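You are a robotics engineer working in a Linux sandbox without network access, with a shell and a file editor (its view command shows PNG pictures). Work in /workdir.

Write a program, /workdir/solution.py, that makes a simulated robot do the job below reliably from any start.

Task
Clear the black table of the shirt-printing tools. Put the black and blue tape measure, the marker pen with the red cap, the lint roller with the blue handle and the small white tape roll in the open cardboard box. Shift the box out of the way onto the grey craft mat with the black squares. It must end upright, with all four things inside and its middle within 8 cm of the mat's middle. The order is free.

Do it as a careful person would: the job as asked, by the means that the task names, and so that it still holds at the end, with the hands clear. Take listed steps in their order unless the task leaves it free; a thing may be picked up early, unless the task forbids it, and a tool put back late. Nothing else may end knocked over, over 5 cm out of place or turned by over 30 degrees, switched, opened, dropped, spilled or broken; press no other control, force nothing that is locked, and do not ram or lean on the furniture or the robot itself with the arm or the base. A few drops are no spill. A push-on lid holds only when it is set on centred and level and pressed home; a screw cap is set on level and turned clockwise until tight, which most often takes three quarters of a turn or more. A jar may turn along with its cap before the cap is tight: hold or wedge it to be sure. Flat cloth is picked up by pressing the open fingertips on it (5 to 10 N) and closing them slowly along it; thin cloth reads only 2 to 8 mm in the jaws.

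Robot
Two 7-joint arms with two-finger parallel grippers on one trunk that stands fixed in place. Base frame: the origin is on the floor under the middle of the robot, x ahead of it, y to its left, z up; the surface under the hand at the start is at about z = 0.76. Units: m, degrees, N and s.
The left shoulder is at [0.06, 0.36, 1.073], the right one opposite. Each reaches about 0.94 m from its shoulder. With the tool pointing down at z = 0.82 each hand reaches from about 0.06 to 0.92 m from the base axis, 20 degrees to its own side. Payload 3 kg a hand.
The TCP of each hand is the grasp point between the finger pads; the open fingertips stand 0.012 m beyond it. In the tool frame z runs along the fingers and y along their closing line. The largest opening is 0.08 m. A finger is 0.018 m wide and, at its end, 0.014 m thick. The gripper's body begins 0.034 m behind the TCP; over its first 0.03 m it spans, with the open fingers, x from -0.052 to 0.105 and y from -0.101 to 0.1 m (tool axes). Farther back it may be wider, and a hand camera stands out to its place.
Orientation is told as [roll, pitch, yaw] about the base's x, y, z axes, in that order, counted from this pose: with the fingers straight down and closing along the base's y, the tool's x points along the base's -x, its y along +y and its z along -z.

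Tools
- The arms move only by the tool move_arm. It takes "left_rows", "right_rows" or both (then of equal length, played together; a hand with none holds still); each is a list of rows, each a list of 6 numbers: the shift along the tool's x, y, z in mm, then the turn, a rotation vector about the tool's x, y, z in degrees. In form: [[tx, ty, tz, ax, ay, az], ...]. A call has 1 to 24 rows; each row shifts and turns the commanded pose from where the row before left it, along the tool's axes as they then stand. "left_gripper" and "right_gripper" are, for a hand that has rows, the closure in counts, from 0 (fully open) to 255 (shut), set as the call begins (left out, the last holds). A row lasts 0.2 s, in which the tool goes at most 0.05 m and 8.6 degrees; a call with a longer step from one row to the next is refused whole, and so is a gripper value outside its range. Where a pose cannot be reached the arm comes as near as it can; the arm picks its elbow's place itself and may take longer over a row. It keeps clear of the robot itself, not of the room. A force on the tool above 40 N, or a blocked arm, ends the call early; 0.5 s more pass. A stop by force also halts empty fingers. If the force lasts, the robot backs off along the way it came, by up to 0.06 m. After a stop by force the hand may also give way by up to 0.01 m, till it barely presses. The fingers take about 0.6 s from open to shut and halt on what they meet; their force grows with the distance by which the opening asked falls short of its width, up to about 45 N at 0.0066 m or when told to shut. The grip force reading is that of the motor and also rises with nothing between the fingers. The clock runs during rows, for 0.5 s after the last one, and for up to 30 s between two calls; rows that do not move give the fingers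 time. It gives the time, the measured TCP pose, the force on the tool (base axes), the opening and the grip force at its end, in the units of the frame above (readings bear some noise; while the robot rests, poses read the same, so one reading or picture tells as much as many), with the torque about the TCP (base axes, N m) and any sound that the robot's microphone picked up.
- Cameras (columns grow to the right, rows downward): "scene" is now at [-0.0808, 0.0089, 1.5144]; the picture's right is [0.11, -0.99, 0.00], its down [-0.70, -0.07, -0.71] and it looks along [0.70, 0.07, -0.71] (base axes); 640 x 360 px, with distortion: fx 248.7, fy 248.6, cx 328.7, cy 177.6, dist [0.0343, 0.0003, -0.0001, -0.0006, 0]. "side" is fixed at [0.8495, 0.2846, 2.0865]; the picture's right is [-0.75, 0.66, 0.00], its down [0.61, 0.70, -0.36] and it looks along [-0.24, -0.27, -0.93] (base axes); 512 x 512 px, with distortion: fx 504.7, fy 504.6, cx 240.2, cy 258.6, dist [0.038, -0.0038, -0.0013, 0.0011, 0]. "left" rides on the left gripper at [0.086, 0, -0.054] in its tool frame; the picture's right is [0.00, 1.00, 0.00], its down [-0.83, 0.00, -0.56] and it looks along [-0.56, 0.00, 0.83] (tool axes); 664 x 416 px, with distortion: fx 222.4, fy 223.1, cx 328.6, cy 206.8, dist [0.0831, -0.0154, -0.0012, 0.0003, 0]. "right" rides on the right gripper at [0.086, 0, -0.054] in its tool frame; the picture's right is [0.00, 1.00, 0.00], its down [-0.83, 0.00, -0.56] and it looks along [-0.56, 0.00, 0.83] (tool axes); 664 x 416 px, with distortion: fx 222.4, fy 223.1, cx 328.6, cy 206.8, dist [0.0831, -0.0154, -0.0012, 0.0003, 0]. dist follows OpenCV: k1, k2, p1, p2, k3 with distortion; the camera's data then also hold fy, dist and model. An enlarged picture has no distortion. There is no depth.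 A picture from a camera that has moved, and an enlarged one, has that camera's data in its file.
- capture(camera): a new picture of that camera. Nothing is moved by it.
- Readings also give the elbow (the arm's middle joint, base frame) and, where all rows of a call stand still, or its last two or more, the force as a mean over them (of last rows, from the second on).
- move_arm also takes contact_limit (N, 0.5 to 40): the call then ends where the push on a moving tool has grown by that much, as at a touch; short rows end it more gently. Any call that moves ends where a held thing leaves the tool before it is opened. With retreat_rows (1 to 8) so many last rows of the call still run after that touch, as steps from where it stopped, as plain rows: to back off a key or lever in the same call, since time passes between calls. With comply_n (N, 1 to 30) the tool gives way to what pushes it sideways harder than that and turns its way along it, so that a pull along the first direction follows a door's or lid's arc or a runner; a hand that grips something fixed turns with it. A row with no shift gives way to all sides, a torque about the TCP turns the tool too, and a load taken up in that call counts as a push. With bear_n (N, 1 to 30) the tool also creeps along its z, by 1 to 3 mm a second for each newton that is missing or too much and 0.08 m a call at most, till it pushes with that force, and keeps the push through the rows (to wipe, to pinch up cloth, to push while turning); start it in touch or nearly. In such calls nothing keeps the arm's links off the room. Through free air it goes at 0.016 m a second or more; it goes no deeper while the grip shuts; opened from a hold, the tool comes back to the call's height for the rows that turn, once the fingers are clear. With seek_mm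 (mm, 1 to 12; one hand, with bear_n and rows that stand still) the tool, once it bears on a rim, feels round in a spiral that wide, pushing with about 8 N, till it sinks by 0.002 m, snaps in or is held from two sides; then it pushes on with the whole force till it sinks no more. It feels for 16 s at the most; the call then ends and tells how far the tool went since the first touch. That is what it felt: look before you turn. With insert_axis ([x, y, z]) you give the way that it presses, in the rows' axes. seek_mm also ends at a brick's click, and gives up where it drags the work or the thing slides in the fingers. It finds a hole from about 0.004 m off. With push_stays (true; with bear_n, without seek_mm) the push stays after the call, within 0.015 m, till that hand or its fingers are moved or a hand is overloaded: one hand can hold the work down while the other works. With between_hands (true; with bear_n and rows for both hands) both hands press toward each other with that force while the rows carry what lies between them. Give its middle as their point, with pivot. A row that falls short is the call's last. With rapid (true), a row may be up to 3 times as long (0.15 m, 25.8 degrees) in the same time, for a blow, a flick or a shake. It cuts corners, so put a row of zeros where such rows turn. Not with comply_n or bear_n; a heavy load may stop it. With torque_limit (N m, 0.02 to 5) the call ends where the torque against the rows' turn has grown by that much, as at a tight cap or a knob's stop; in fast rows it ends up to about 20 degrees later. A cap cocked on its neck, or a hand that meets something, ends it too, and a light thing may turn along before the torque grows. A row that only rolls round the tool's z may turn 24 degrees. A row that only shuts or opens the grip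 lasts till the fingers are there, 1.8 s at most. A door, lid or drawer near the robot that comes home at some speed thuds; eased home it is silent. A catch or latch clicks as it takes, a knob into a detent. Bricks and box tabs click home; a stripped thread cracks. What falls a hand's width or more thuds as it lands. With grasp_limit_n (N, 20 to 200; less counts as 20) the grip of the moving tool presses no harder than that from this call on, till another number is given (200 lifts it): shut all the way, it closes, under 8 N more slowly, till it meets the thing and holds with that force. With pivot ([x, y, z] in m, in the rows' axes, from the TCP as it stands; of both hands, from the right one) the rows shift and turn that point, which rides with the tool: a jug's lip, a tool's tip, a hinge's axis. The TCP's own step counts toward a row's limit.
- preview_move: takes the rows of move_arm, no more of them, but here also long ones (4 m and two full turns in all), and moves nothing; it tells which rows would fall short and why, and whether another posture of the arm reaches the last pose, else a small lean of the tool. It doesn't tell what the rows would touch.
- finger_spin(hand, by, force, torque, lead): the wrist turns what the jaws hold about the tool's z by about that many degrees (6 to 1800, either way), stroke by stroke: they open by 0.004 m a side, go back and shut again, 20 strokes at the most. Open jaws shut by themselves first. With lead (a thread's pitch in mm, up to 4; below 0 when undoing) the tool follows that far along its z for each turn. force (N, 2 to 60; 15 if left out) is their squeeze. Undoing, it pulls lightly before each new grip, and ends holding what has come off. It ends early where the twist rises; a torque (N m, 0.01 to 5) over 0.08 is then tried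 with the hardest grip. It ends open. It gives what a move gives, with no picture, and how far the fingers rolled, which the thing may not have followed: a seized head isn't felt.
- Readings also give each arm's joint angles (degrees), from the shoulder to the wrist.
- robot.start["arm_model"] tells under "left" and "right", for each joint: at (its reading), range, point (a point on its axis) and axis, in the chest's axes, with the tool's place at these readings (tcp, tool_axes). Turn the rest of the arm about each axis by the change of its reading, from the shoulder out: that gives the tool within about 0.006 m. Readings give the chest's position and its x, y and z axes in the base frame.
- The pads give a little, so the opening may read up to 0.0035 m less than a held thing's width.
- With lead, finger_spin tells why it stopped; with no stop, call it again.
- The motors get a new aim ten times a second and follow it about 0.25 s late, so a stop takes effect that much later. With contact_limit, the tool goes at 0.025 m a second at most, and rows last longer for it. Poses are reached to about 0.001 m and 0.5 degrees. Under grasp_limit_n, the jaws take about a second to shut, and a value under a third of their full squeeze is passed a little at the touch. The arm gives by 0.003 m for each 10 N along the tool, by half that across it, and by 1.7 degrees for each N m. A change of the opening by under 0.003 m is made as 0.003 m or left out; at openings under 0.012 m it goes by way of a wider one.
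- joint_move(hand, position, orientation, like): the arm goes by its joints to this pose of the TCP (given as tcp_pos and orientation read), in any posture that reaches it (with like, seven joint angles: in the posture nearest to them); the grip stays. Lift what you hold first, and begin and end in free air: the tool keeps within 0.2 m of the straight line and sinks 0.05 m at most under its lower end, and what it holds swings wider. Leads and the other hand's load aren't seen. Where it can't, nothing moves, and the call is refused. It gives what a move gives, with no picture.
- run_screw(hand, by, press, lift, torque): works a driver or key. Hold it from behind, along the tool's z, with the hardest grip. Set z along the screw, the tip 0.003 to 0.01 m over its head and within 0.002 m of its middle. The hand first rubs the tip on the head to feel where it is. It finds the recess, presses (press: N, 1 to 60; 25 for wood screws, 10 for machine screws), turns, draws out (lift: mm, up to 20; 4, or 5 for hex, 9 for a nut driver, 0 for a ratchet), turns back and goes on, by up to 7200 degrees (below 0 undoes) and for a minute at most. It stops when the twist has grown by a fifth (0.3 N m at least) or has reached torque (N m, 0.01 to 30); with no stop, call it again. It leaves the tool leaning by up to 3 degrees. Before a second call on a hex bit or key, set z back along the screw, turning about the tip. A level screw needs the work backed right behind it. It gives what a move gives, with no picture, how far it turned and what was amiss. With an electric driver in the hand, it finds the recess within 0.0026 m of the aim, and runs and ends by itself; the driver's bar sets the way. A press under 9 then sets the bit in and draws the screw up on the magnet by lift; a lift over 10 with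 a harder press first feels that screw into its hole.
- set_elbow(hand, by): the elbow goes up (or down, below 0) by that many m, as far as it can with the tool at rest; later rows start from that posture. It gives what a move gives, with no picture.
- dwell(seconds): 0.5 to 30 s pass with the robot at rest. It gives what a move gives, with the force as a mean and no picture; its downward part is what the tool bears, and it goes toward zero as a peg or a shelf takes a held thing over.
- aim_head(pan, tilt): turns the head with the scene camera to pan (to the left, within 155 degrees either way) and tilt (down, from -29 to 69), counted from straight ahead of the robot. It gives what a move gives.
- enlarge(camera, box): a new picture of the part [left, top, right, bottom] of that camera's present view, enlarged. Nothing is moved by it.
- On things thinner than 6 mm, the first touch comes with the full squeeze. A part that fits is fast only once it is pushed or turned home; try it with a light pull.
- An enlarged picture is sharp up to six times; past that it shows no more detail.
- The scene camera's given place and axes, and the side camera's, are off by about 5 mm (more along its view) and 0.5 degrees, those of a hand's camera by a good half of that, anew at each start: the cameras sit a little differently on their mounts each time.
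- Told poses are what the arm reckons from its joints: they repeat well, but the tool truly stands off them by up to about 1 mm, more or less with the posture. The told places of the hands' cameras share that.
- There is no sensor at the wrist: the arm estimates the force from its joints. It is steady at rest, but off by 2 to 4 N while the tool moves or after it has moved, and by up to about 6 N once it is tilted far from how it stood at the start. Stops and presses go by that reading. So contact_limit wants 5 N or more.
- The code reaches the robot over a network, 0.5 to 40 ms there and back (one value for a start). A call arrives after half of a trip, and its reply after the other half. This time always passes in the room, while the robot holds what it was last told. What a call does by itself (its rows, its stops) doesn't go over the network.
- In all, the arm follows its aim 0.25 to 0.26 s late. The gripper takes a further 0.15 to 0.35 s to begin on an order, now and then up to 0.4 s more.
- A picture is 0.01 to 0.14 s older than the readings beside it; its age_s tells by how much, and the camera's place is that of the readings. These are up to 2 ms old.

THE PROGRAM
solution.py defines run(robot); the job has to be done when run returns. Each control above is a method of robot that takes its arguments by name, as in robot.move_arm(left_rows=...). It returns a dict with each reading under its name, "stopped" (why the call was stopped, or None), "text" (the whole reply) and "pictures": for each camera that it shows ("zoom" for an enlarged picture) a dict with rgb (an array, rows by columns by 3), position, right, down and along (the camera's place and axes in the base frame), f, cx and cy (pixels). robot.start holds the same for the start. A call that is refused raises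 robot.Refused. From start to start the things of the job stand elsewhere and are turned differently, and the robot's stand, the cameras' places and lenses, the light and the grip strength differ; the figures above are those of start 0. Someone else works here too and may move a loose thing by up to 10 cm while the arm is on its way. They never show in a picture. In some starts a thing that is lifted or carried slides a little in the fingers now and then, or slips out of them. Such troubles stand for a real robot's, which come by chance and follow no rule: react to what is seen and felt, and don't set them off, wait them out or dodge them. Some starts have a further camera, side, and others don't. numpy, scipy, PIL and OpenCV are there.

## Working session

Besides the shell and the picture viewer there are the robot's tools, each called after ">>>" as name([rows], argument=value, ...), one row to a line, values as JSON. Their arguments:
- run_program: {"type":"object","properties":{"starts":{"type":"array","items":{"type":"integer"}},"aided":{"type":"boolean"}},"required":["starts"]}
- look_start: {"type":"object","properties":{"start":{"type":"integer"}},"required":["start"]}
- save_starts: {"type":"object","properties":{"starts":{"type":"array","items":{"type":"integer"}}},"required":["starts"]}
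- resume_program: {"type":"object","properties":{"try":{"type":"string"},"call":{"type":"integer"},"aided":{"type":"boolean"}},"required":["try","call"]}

Start 0 reads:
clock: 0.0
left_tcp_pos: [0.4574, 0.3115, 1.2312]
left_orientation: [0.0, 0.0, 0.0]
left_wrist_force: [0.0, 0.0, 0.0]
left_moment: [0.0, 0.0, 0.0]
left_grip_width: 0.0799
left_grip_force: 0.0
left_joint angles: [2.6, -28.4, 3.3, 123.5, 1.6, 84.9, 5.4]
left_elbow: [-0.018, 0.359, 1.39]
right_tcp_pos: [0.611, -0.1966, 1.1829]
right_orientation: [0.0, 0.1, -0.1]
right_wrist_force: [0.0, 0.0, 0.0]
right_moment: [0.0, 0.0, 0.0]
right_grip_width: 0.0799
right_grip_force: 0.1
right_joint angles: [11.5, 2.2, 5.1, 99.3, -0.2, 78.6, 16.7]
right_elbow: [0.1508, -0.334, 1.3862]
chest position: [0.0002, 0.0, 1.0731]
chest axes: [[1.0, -0.0002, 0.0], [0.0002, 1.0, 0.0], [0.0, 0.0, 1.0]]
head pan, tilt: [6.1, 45.1]
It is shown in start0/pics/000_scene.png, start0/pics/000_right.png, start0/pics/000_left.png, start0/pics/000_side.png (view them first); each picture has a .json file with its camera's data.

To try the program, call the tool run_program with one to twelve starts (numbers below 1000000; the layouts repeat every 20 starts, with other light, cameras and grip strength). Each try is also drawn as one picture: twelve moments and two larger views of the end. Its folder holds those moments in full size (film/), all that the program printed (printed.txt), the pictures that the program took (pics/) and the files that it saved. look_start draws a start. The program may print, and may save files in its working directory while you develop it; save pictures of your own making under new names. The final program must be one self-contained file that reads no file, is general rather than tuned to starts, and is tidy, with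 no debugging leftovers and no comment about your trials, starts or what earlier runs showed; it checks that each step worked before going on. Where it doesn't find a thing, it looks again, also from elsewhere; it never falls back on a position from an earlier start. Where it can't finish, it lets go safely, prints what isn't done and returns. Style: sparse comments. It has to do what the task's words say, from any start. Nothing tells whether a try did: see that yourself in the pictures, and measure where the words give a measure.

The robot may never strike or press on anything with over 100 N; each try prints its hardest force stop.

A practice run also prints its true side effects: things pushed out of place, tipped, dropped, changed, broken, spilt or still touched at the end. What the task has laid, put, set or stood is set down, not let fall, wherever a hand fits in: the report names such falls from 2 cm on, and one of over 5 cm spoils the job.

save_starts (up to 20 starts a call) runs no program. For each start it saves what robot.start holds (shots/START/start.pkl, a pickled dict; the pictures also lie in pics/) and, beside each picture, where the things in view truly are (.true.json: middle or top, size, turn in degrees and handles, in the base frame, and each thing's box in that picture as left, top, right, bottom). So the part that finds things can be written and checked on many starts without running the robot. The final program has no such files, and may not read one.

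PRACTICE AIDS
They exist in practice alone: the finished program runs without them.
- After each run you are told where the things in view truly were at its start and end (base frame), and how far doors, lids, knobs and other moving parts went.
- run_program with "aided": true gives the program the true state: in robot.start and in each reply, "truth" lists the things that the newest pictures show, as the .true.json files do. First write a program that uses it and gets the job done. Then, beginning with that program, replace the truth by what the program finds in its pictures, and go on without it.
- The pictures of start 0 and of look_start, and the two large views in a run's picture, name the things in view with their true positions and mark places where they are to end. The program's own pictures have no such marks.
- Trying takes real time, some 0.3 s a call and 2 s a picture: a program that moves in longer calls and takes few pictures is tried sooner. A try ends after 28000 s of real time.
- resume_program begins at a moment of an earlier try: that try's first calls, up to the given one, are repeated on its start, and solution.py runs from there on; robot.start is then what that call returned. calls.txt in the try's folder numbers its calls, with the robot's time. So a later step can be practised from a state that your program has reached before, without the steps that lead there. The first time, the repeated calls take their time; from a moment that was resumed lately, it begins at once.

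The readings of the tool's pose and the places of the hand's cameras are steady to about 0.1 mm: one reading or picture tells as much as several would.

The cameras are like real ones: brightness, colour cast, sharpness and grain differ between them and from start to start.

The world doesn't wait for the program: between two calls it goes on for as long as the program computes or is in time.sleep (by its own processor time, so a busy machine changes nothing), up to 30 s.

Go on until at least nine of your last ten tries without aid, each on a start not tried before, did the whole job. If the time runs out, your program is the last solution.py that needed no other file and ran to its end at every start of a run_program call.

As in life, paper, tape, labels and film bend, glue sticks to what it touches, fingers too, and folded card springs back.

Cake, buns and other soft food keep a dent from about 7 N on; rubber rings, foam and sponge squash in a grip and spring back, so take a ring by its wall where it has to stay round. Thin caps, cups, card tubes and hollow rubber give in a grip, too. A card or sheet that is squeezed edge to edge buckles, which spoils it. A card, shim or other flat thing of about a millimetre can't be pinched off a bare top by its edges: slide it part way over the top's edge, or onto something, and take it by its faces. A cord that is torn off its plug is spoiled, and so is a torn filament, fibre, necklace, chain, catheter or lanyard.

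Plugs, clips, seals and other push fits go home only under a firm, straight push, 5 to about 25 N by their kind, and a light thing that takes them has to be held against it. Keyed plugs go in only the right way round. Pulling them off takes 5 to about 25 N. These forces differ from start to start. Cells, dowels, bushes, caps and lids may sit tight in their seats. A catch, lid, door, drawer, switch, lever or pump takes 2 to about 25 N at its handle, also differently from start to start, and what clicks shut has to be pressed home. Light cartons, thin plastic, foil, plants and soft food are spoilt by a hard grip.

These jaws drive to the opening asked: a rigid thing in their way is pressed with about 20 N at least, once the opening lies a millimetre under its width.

```bash
cd /workdir; ls -laR . | head -50; cat start0/pics/*.json; nproc; free -g; python3 -c "import cv2, scipy, numpy; print(cv2.__version__, scipy.__version__, numpy.__version__)"; pip list 2>/dev/null
```

```text
.:
total 16
drwxr-xr-x  4 agent agent 4096 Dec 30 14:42 .
drwxr-xr-x 22 root  root  4096 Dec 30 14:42 ..
drwxr-xr-x  2 agent agent 4096 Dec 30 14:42 pics
drwxr-xr-x  3 agent agent 4096 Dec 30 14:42 start0

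./pics:
total 8
drwxr-xr-x 2 agent agent 4096 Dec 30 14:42 .
drwxr-xr-x 4 agent agent 4096 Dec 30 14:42 ..

./start0:
total 12
drwxr-xr-x 3 agent agent 4096 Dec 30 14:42 .
drwxr-xr-x 4 agent agent 4096 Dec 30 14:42 ..
drwxr-xr-x 2 agent agent 4096 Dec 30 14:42 pics

./start0/pics:
total 1420
drwxr-xr-x 2 agent agent   4096 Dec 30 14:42 .
drwxr-xr-x 3 agent agent   4096 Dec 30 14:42 ..
-rw-r--r-- 1 agent agent    273 Jan  1  1970 000_left.json
-rw-r--r-- 1 agent agent 360176 Jan  1  1970 000_left.png
-rw-r--r-- 1 agent agent    275 Jan  1  1970 000_right.json
-rw-r--r-- 1 agent agent 358930 Jan  1  1970 000_right.png
-rw-r--r-- 1 agent agent    278 Jan  1  1970 000_scene.json
-rw-r--r-- 1 agent agent 276217 Jan  1  1970 000_scene.png
-rw-r--r-- 1 agent agent    276 Jan  1  1970 000_side.json
-rw-r--r-- 1 agent agent 427718 Jan  1  1970 000_side.png
{"position": [0.3708, 0.3117, 1.2857], "right": [0.0008, 1.0, 0.0006], "down": [0.8269, -0.001, 0.5624], "along": [0.5624, 0.0001, -0.8269], "f": 222.4, "cx": 328.6, "cy": 206.8, "fy": 223.1, "dist": [0.0831, -0.0154, -0.0012, 0.0003, 0], "model": "radial", "age_s": 0.037}{"position": [0.5261, -0.197, 1.2373], "right": [0.0016, 1.0, 0.0007], "down": [0.8275, -0.0018, 0.5614], "along": [0.5614, -0.0004, -0.8275], "f": 222.4, "cx": 328.6, "cy": 206.8, "fy": 223.1, "dist": [0.0831, -0.0154, -0.0012, 0.0003, 0], "model": "radial", "age_s": 0.037}{"position": [-0.0808, 0.0089, 1.5144], "right": [0.1056, -0.9944, 0.0], "down": [-0.7045, -0.0748, -0.7057], "along": [0.7018, 0.0745, -0.7085], "f": 248.7, "cx": 328.7, "cy": 177.6, "fy": 248.6, "dist": [0.0343, 0.0003, -0.0001, -0.0006, 0], "model": "radial", "age_s": 0.036}{"position": [0.8495, 0.2846, 2.0865], "right": [-0.7524, 0.6587, 0.0], "down": [0.6141, 0.7015, -0.3616], "along":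 [-0.2382, -0.2721, -0.9323], "f": 504.7, "cx": 240.2, "cy": 258.6, "fy": 504.6, "dist": [0.038, -0.0038, -0.0013, 0.0011, 0], "model": "radial", "age_s": 0.024}2
               total        used        free      shared  buff/cache   available
Mem:               3           0           3           0           0           3
Swap:              0           0           0
4.12.0 1.16.1 2.3.5
```

View /workdir/start0/pics/000_scene.png

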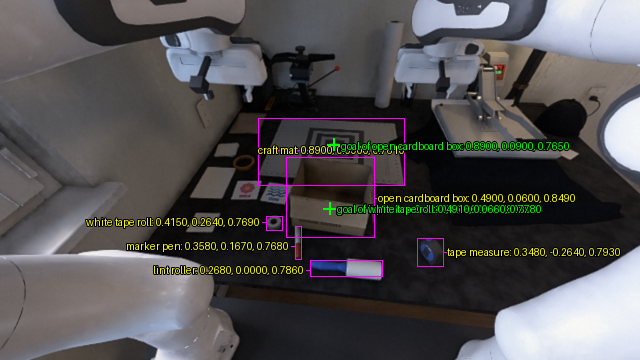

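View /workdir/start0/pics/000_right.png

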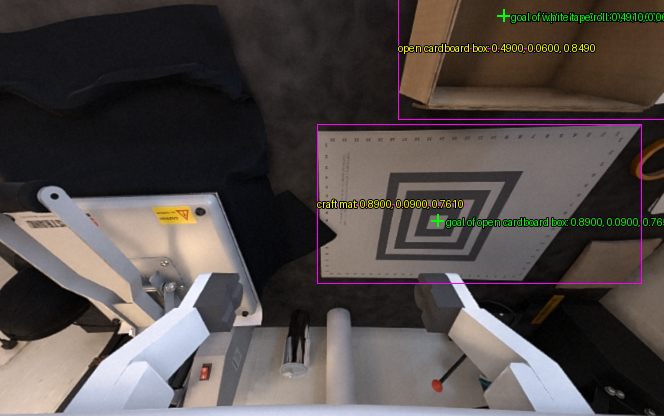

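View /workdir/start0/pics/000_left.png

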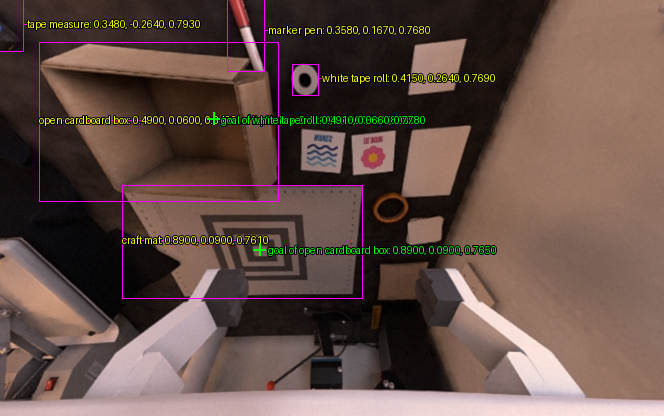

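View /workdir/start0/pics/000_side.png

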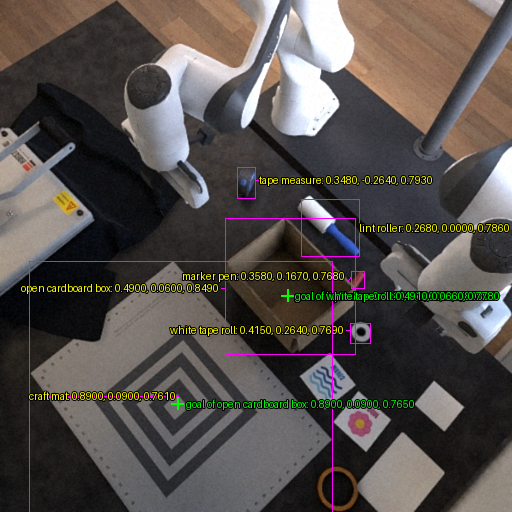

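>>> save_starts(starts=[0,1,2,3,4,5,6,7,8,9,10,11,12,13,14,15,16,17,18,19])

```text
shots/0: start.pkl, pics/000_scene.true.json, pics/000_right.true.json, pics/000_left.true.json, pics/000_side.true.json
shots/1: start.pkl, pics/000_scene.true.json, pics/000_right.true.json, pics/000_left.true.json, pics/000_side.true.json
shots/2: start.pkl, pics/000_scene.true.json, pics/000_right.true.json, pics/000_left.true.json, pics/000_side.true.json
shots/3: start.pkl, pics/000_scene.true.json, pics/000_right.true.json, pics/000_left.true.json, pics/000_side.true.json
shots/4: start.pkl, pics/000_scene.true.json, pics/000_right.true.json, pics/000_left.true.json, pics/000_side.true.json
shots/5: start.pkl, pics/000_scene.true.json, pics/000_right.true.json, pics/000_left.true.json, pics/000_side.true.json
shots/6: start.pkl, pics/000_scene.true.json, pics/000_right.true.json, pics/000_left.true.json, pics/000_side.true.json
shots/7: start.pkl, pics/000_scene.true.json, pics/000_right.true.json, pics/000_left.true.json, pics/000_side.true.json
shots/8: start.pkl, pics/000_scene.true.json, pics/000_right.true.json, pics/000_left.true.json, pics/000_side.true.json
shots/9: start.pkl, pics/000_scene.true.json, pics/000_right.true.json, pics/000_left.true.json, pics/000_side.true.json
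shots/10: start.pkl, pics/000_scene.true.json, pics/000_right.true.json, pics/000_left.true.json, pics/000_side.true.json
shots/11: start.pkl, pics/000_scene.true.json, pics/000_right.true.json, pics/000_left.true.json, pics/000_side.true.json
shots/12: start.pkl, pics/000_scene.true.json, pics/000_right.true.json, pics/000_left.true.json, pics/000_side.true.json
shots/13: start.pkl, pics/000_scene.true.json, pics/000_right.true.json, pics/000_left.true.json, pics/000_side.true.json
shots/14: start.pkl, pics/000_scene.true.json, pics/000_right.true.json, pics/000_left.true.json, pics/000_side.true.json
shots/15: start.pkl, pics/000_scene.true.json, pics/000_right.true.json, pics/000_left.true.json, pics/000_side.true.json
shots/16: start.pkl, pics/000_scene.true.json, pics/000_right.true.json, pics/000_left.true.json, pics/000_side.true.json
shots/17: start.pkl, pics/000_scene.true.json, pics/000_right.true.json, pics/000_left.true.json, pics/000_side.true.json
shots/18: start.pkl, pics/000_scene.true.json, pics/000_right.true.json, pics/000_left.true.json, pics/000_side.true.json
shots/19: start.pkl, pics/000_scene.true.json, pics/000_right.true.json, pics/000_left.true.json, pics/000_side.true.json
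```

```bash
cd /workdir; ls shots/0 shots/0/pics; cat shots/0/pics/000_scene.true.json; echo; cat shots/0/pics/000_side.true.json; python3 -c "
import pickle
s=pickle.load(open('shots/0/start.pkl','rb'))
for k,v in s.items():
    if k=='pictures':
        for c,p in v.items():
            print(c,{a:(b if a!='rgb' else b.shape) for a,b in p.items()})
    else: print(k,repr(v))
"
```

```text
shots/0:
pics
start.pkl

shots/0/pics:
000_left.json
000_left.png
000_left.true.json
000_right.json
000_right.png
000_right.true.json
000_scene.json
000_scene.png
000_scene.true.json
000_side.json
000_side.png
000_side.true.json
{"time_s": 0.0, "things": [{"name": "tape measure", "centre": [0.348, -0.264, 0.793], "size": [0.072, 0.032, 0.067], "yaw": 29.0, "tilt": 1, "foot_top_z": [0.76, 0.827], "box": [417, 238, 443, 266]}, {"name": "open cardboard box", "centre": [0.49, 0.06, 0.849], "size": [0.288, 0.227, 0.16], "yaw": -92.0, "tilt": 3, "foot_top_z": [0.758, 0.939], "box": [286, 157, 374, 237]}, {"name": "marker pen", "centre": [0.358, 0.167, 0.768], "size": [0.135, 0.02, 0.018], "yaw": -167.0, "tilt": 36, "foot_top_z": [0.755, 0.782], "box": [295, 226, 301, 259]}, {"name": "lint roller", "centre": [0.268, 0.0, 0.786], "size": [0.216, 0.029, 0.029], "yaw": -90.0, "tilt": 6, "foot_top_z": [0.77, 0.801], "handles": [[0.268, 0.056, 0.786]], "box": [310, 260, 382, 276]}, {"name": "white tape roll", "centre": [0.415, 0.264, 0.769], "size": [0.05, 0.049, 0.018], "yaw": 135.0, "tilt": 0, "foot_top_z": [0.76, 0.778], "box": [266, 216, 282, 230]}, {"name": "craft mat", "centre": [0.89, 0.09, 0.761], "size": [0.622, 0.464, 0.002], "yaw": -90.0, "tilt": 0, "foot_top_z": [0.76, 0.762], "box": [258, 118, 404, 185]}]}
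{"time_s": 0.0, "things": [{"name": "tape measure", "centre": [0.348, -0.264, 0.793], "size": [0.072, 0.032, 0.067], "yaw": 29.0, "tilt": 1, "foot_top_z": [0.76, 0.827], "box": [237, 167, 255, 198]}, {"name": "open cardboard box", "centre": [0.49, 0.06, 0.849], "size": [0.288, 0.227, 0.16], "yaw": -92.0, "tilt": 3, "foot_top_z": [0.758, 0.939], "box": [225, 218, 355, 354]}, {"name": "marker pen", "centre": [0.358, 0.167, 0.768], "size": [0.135, 0.02, 0.018], "yaw": -167.0, "tilt": 36, "foot_top_z": [0.755, 0.782], "box": [351, 271, 364, 288]}, {"name": "lint roller", "centre": [0.268, 0.0, 0.786], "size": [0.216, 0.029, 0.029], "yaw": -90.0, "tilt": 6, "foot_top_z": [0.77, 0.801], "handles": [[0.268, 0.056, 0.786]], "box": [301, 199, 359, 256]}, {"name": "white tape roll", "centre": [0.415, 0.264, 0.769], "size": [0.05, 0.049, 0.018], "yaw": 135.0, "tilt": 0, "foot_top_z": [0.76, 0.778], "box": [350, 323, 370, 343]}, {"name": "craft mat", "centre": [0.89, 0.09, 0.761], "size": [0.622, 0.464, 0.002], "yaw": -90.0, "tilt": 0, "foot_top_z": [0.76, 0.762], "box": [29, 261, 332, 532]}]}stopped None
text 'clock: 0.0\nleft_tcp_pos: [0.4574, 0.3115, 1.2312]\nleft_orientation: [0.0, 0.0, 0.0]\nleft_wrist_force: [0.0, 0.0, 0.0]\nleft_moment: [0.0, 0.0, 0.0]\nleft_grip_width: 0.0799\nleft_grip_force: 0.0\nleft_joint angles: [2.6, -28.4, 3.3, 123.5, 1.6, 84.9, 5.4]\nleft_elbow: [-0.018, 0.359, 1.39]\nright_tcp_pos: [0.611, -0.1966, 1.1829]\nright_orientation: [0.0, 0.1, -0.1]\nright_wrist_force: [0.0, 0.0, 0.0]\nright_moment: [0.0, 0.0, 0.0]\nright_grip_width: 0.0799\nright_grip_force: 0.1\nright_joint angles: [11.5, 2.2, 5.1, 99.3, -0.2, 78.6, 16.7]\nright_elbow: [0.1508, -0.334, 1.3862]\nchest position: [0.0002, 0.0, 1.0731]\nchest axes: [[1.0, -0.0002, 0.0], [0.0002, 1.0, 0.0], [0.0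, 0.0, 1.0]]\nhead pan, tilt: [6.1, 45.1]'
clock 0.0
left_tcp_pos [0.4574, 0.3115, 1.2312]
left_orientation [0.0, 0.0, 0.0]
left_wrist_force [0.0, 0.0, 0.0]
left_moment [0.0, 0.0, 0.0]
left_grip_width 0.0799
left_grip_force 0.0
left_joint angles [2.6, -28.4, 3.3, 123.5, 1.6, 84.9, 5.4]
left_elbow [-0.018, 0.359, 1.39]
right_tcp_pos [0.611, -0.1966, 1.1829]
right_orientation [0.0, 0.1, -0.1]
right_wrist_force [0.0, 0.0, 0.0]
right_moment [0.0, 0.0, 0.0]
right_grip_width 0.0799
right_grip_force 0.1
right_joint angles [11.5, 2.2, 5.1, 99.3, -0.2, 78.6, 16.7]
right_elbow [0.1508, -0.334, 1.3862]
chest position [0.0002, 0.0, 1.0731]
chest axes [[1.0, -0.0002, 0.0], [0.0002, 1.0, 0.0], [0.0, 0.0, 1.0]]
head pan, tilt [6.1, 45.1]
scene {'position': array([-0.0808,  0.0089,  1.5144]), 'right': array([ 0.1056, -0.9944,  0.    ]), 'down': array([-0.7045, -0.0748, -0.7057]), 'along': array([ 0.7018,  0.0745, -0.7085]), 'f': 248.7, 'cx': 328.7, 'cy': 177.6, 'fy': 248.6, 'dist': array([ 0.0343,  0.0003, -0.0001, -0.0006,  0.    ]), 'model': 'radial', 'age_s': 0.036, 'rgb': (360, 640, 3)}
right {'position': array([ 0.5261, -0.197 ,  1.2373]), 'right': array([1.6e-03, 1.0e+00, 7.0e-04]), 'down': array([ 0.8275, -0.0018,  0.5614]), 'along': array([ 5.614e-01, -4.000e-04, -8.275e-01]), 'f': 222.4, 'cx': 328.6, 'cy': 206.8, 'fy': 223.1, 'dist': array([ 0.0831, -0.0154, -0.0012,  0.0003,  0.    ]), 'model': 'radial', 'age_s': 0.037, 'rgb': (416, 664, 3)}
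left {'position': array([0.3708, 0.3117, 1.2857]), 'right': array([8.e-04, 1.e+00, 6.e-04]), 'down': array([ 0.8269, -0.001 ,  0.5624]), 'along': array([ 5.624e-01,  1.000e-04, -8.269e-01]), 'f': 222.4, 'cx': 328.6, 'cy': 206.8, 'fy': 223.1, 'dist': array([ 0.0831, -0.0154, -0.0012,  0.0003,  0.    ]), 'model': 'radial', 'age_s': 0.037, 'rgb': (416, 664, 3)}
side {'position': array([0.8495, 0.2846, 2.0865]), 'right': array([-0.7524,  0.6587,  0.    ]), 'down': array([ 0.6141,  0.7015, -0.3616]), 'along': array([-0.2382, -0.2721, -0.9323]), 'f': 504.7, 'cx': 240.2, 'cy': 258.6, 'fy': 504.6, 'dist': array([ 0.038 , -0.0038, -0.0013,  0.0011,  0.    ]), 'model': 'radial', 'age_s': 0.024, 'rgb': (512, 512, 3)}
arm_model {'left': {'at': [2.57, -28.43, 3.35, 123.49, 1.61, 84.89, 5.37], 'range': [[-164.0, 164.0], [-99.0, 99.0], [-164.0, 164.0], [6.0, 174.0], [-164.0, 164.0], [-33.0, 179.0], [-209.0, 119.0]], 'point': [[0.06, 0.36, 0.0], [0.06, 0.36, 0.0], [-0.0903, 0.3667, 0.2779], [-0.0182, 0.3587, 0.3171], [0.3697, 0.3199, 0.3651], [0.3697, 0.3199, 0.3651], [0.4574, 0.3117, 0.2581]], 'axis': [[0.0, 0.0, -1.0], [0.0448, 0.999, 0.0], [0.4756, -0.0213, -0.8794], [0.096, 0.995, 0.0278], [-0.9917, 0.0932, 0.0889], [0.0935, 0.9956, -0.0002], [-0.0001, 0.0003, 1.0]], 'slides': [False, False, False, False, False, False, False], 'tcp': [0.4574, 0.3116, 0.1581], 'tool_axes': [[-1.0, 0.0, -0.0001], [0.0, 1.0, -0.0003], [0.0001, -0.0003, -1.0]]}, 'right': {'at': [11.53, 2.16, 5.09, 99.33, -0.18, 78.59, 16.71], 'range': [[-164.0, 164.0], [-99.0, 99.0], [-164.0, 164.0], [6.0, 174.0], [-164.0, 164.0], [-33.0, 179.0], [-209.0, 119.0]], 'point': [[0.06, -0.36, 0.0], [0.06, -0.36, 0.0], [0.0717, -0.3576, 0.3158], [0.1507, -0.334, 0.3127], [0.527, -0.2217, 0.3171], [0.527, -0.2217, 0.3171], [0.6112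, -0.1965, 0.21]], 'axis': [[0.0, 0.0, 1.0], [-0.1999, 0.9798, 0.0], [0.037, 0.0075, 0.9993], [-0.286, 0.9582, 0.0033], [0.9389, 0.2809, -0.1991], [-0.2866, 0.958, 0.0002], [-0.0013, -0.0001, -1.0]], 'slides': [False, False, False, False, False, False, False], 'tcp': [0.611, -0.1965, 0.11], 'tool_axes': [[-1.0, 0.0009, 0.0013], [0.0009, 1.0, -0.0001], [-0.0013, -0.0001, -1.0]]}}
```

```bash
cd /workdir; cat > /tmp/tab.py <<'E'
import json,glob,pickle,numpy as np
for s in range(20):
    T={}
    for f in glob.glob(f'shots/{s}/pics/*.true.json'):
        for t in json.load(open(f))['things']: T[t['name']]=t
    st=pickle.load(open(f'shots/{s}/start.pkl','rb'))
    print(s,list(st['pictures']),st['left_tcp_pos'],st['right_tcp_pos'],st['head pan, tilt'],st['chest position'],st['pictures']['scene']['position'],st['pictures']['scene']['f'],st['pictures']['left']['f'])
    for n in sorted(T):
        t=T[n]; print('    ',n.ljust(20),t['centre'],t['size'],t['yaw'],t['tilt'],t['foot_top_z'],t.get('handles',''))
E
python3 /tmp/tab.py
python3 - <<'E'
import cv2,numpy as np
for k in range(2):
    ims=[cv2.imread(f'/workdir/shots/{s}/pics/000_scene.png') for s in range(k*10,k*10+10)]
    for i,im in enumerate(ims): cv2.putText(im,str(k*10+i),(5,20),0,0.7,(0,255,0),2)
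    cv2.imwrite(f'/tmp/m{k}.png',np.vstack([np.hstack(ims[i:i+2]) for i in range(0,10,2)]))
E
```

```text
0 ['scene', 'right', 'left', 'side'] [0.4574, 0.3115, 1.2312] [0.611, -0.1966, 1.1829] [6.1, 45.1] [0.0002, 0.0, 1.0731] [-0.0808  0.0089  1.5144] 248.7 222.4
     craft mat            [0.89, 0.09, 0.761] [0.622, 0.464, 0.002] -90.0 0 [0.76, 0.762] 
     lint roller          [0.268, 0.0, 0.786] [0.216, 0.029, 0.029] -90.0 6 [0.77, 0.801] [[0.268, 0.056, 0.786]]
     marker pen           [0.358, 0.167, 0.768] [0.135, 0.02, 0.018] -167.0 36 [0.755, 0.782] 
     open cardboard box   [0.49, 0.06, 0.849] [0.288, 0.227, 0.16] -92.0 3 [0.758, 0.939] 
     tape measure         [0.348, -0.264, 0.793] [0.072, 0.032, 0.067] 29.0 1 [0.76, 0.827] 
     white tape roll      [0.415, 0.264, 0.769] [0.05, 0.049, 0.018] 135.0 0 [0.76, 0.778] 
1 ['scene', 'right', 'left', 'side'] [0.4315, 0.412, 1.1817] [0.5358, -0.026, 1.27] [20.5, 52.5] [0.0001, 0.0002, 1.073] [-0.092   0.0268  1.504 ] 227.4 222.4
     craft mat            [0.94, 0.19, 0.761] [0.622, 0.464, 0.002] -90.0 0 [0.76, 0.762] 
     lint roller          [0.318, 0.1, 0.786] [0.216, 0.029, 0.029] -90.0 6 [0.77, 0.801] [[0.318, 0.156, 0.786]]
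     marker pen           [0.342, 0.496, 0.769] [0.135, 0.02, 0.018] 148.0 0 [0.76, 0.778] 
     open cardboard box   [0.546, 0.159, 0.85] [0.288, 0.227, 0.16] -88.0 6 [0.758, 0.942] 
     tape measure         [0.375, -0.245, 0.793] [0.072, 0.032, 0.067] 14.0 1 [0.76, 0.827] 
     white tape roll      [0.445, 0.178, 0.769] [0.05, 0.049, 0.018] 31.0 0 [0.76, 0.778] 
2 ['scene', 'right', 'left', 'side'] [0.5896, 0.3135, 1.1944] [0.5836, -0.1635, 1.2724] [9.1, 43.0] [-0.0001, -0.0001, 1.073] [-0.0796  0.0135  1.5174] 231.9 222.4
     craft mat            [0.89, 0.04, 0.761] [0.622, 0.464, 0.002] -90.0 0 [0.76, 0.762] Traceback (most recent call last):
  File "/tmp/tab.py", line 9, in <module>
    t=T[n]; print('    ',n.ljust(20),t['centre'],t['size'],t['yaw'],t['tilt'],t['foot_top_z'],t.get('handles',''))
                                                 ~^^^^^^^^
KeyError: 'size'
```

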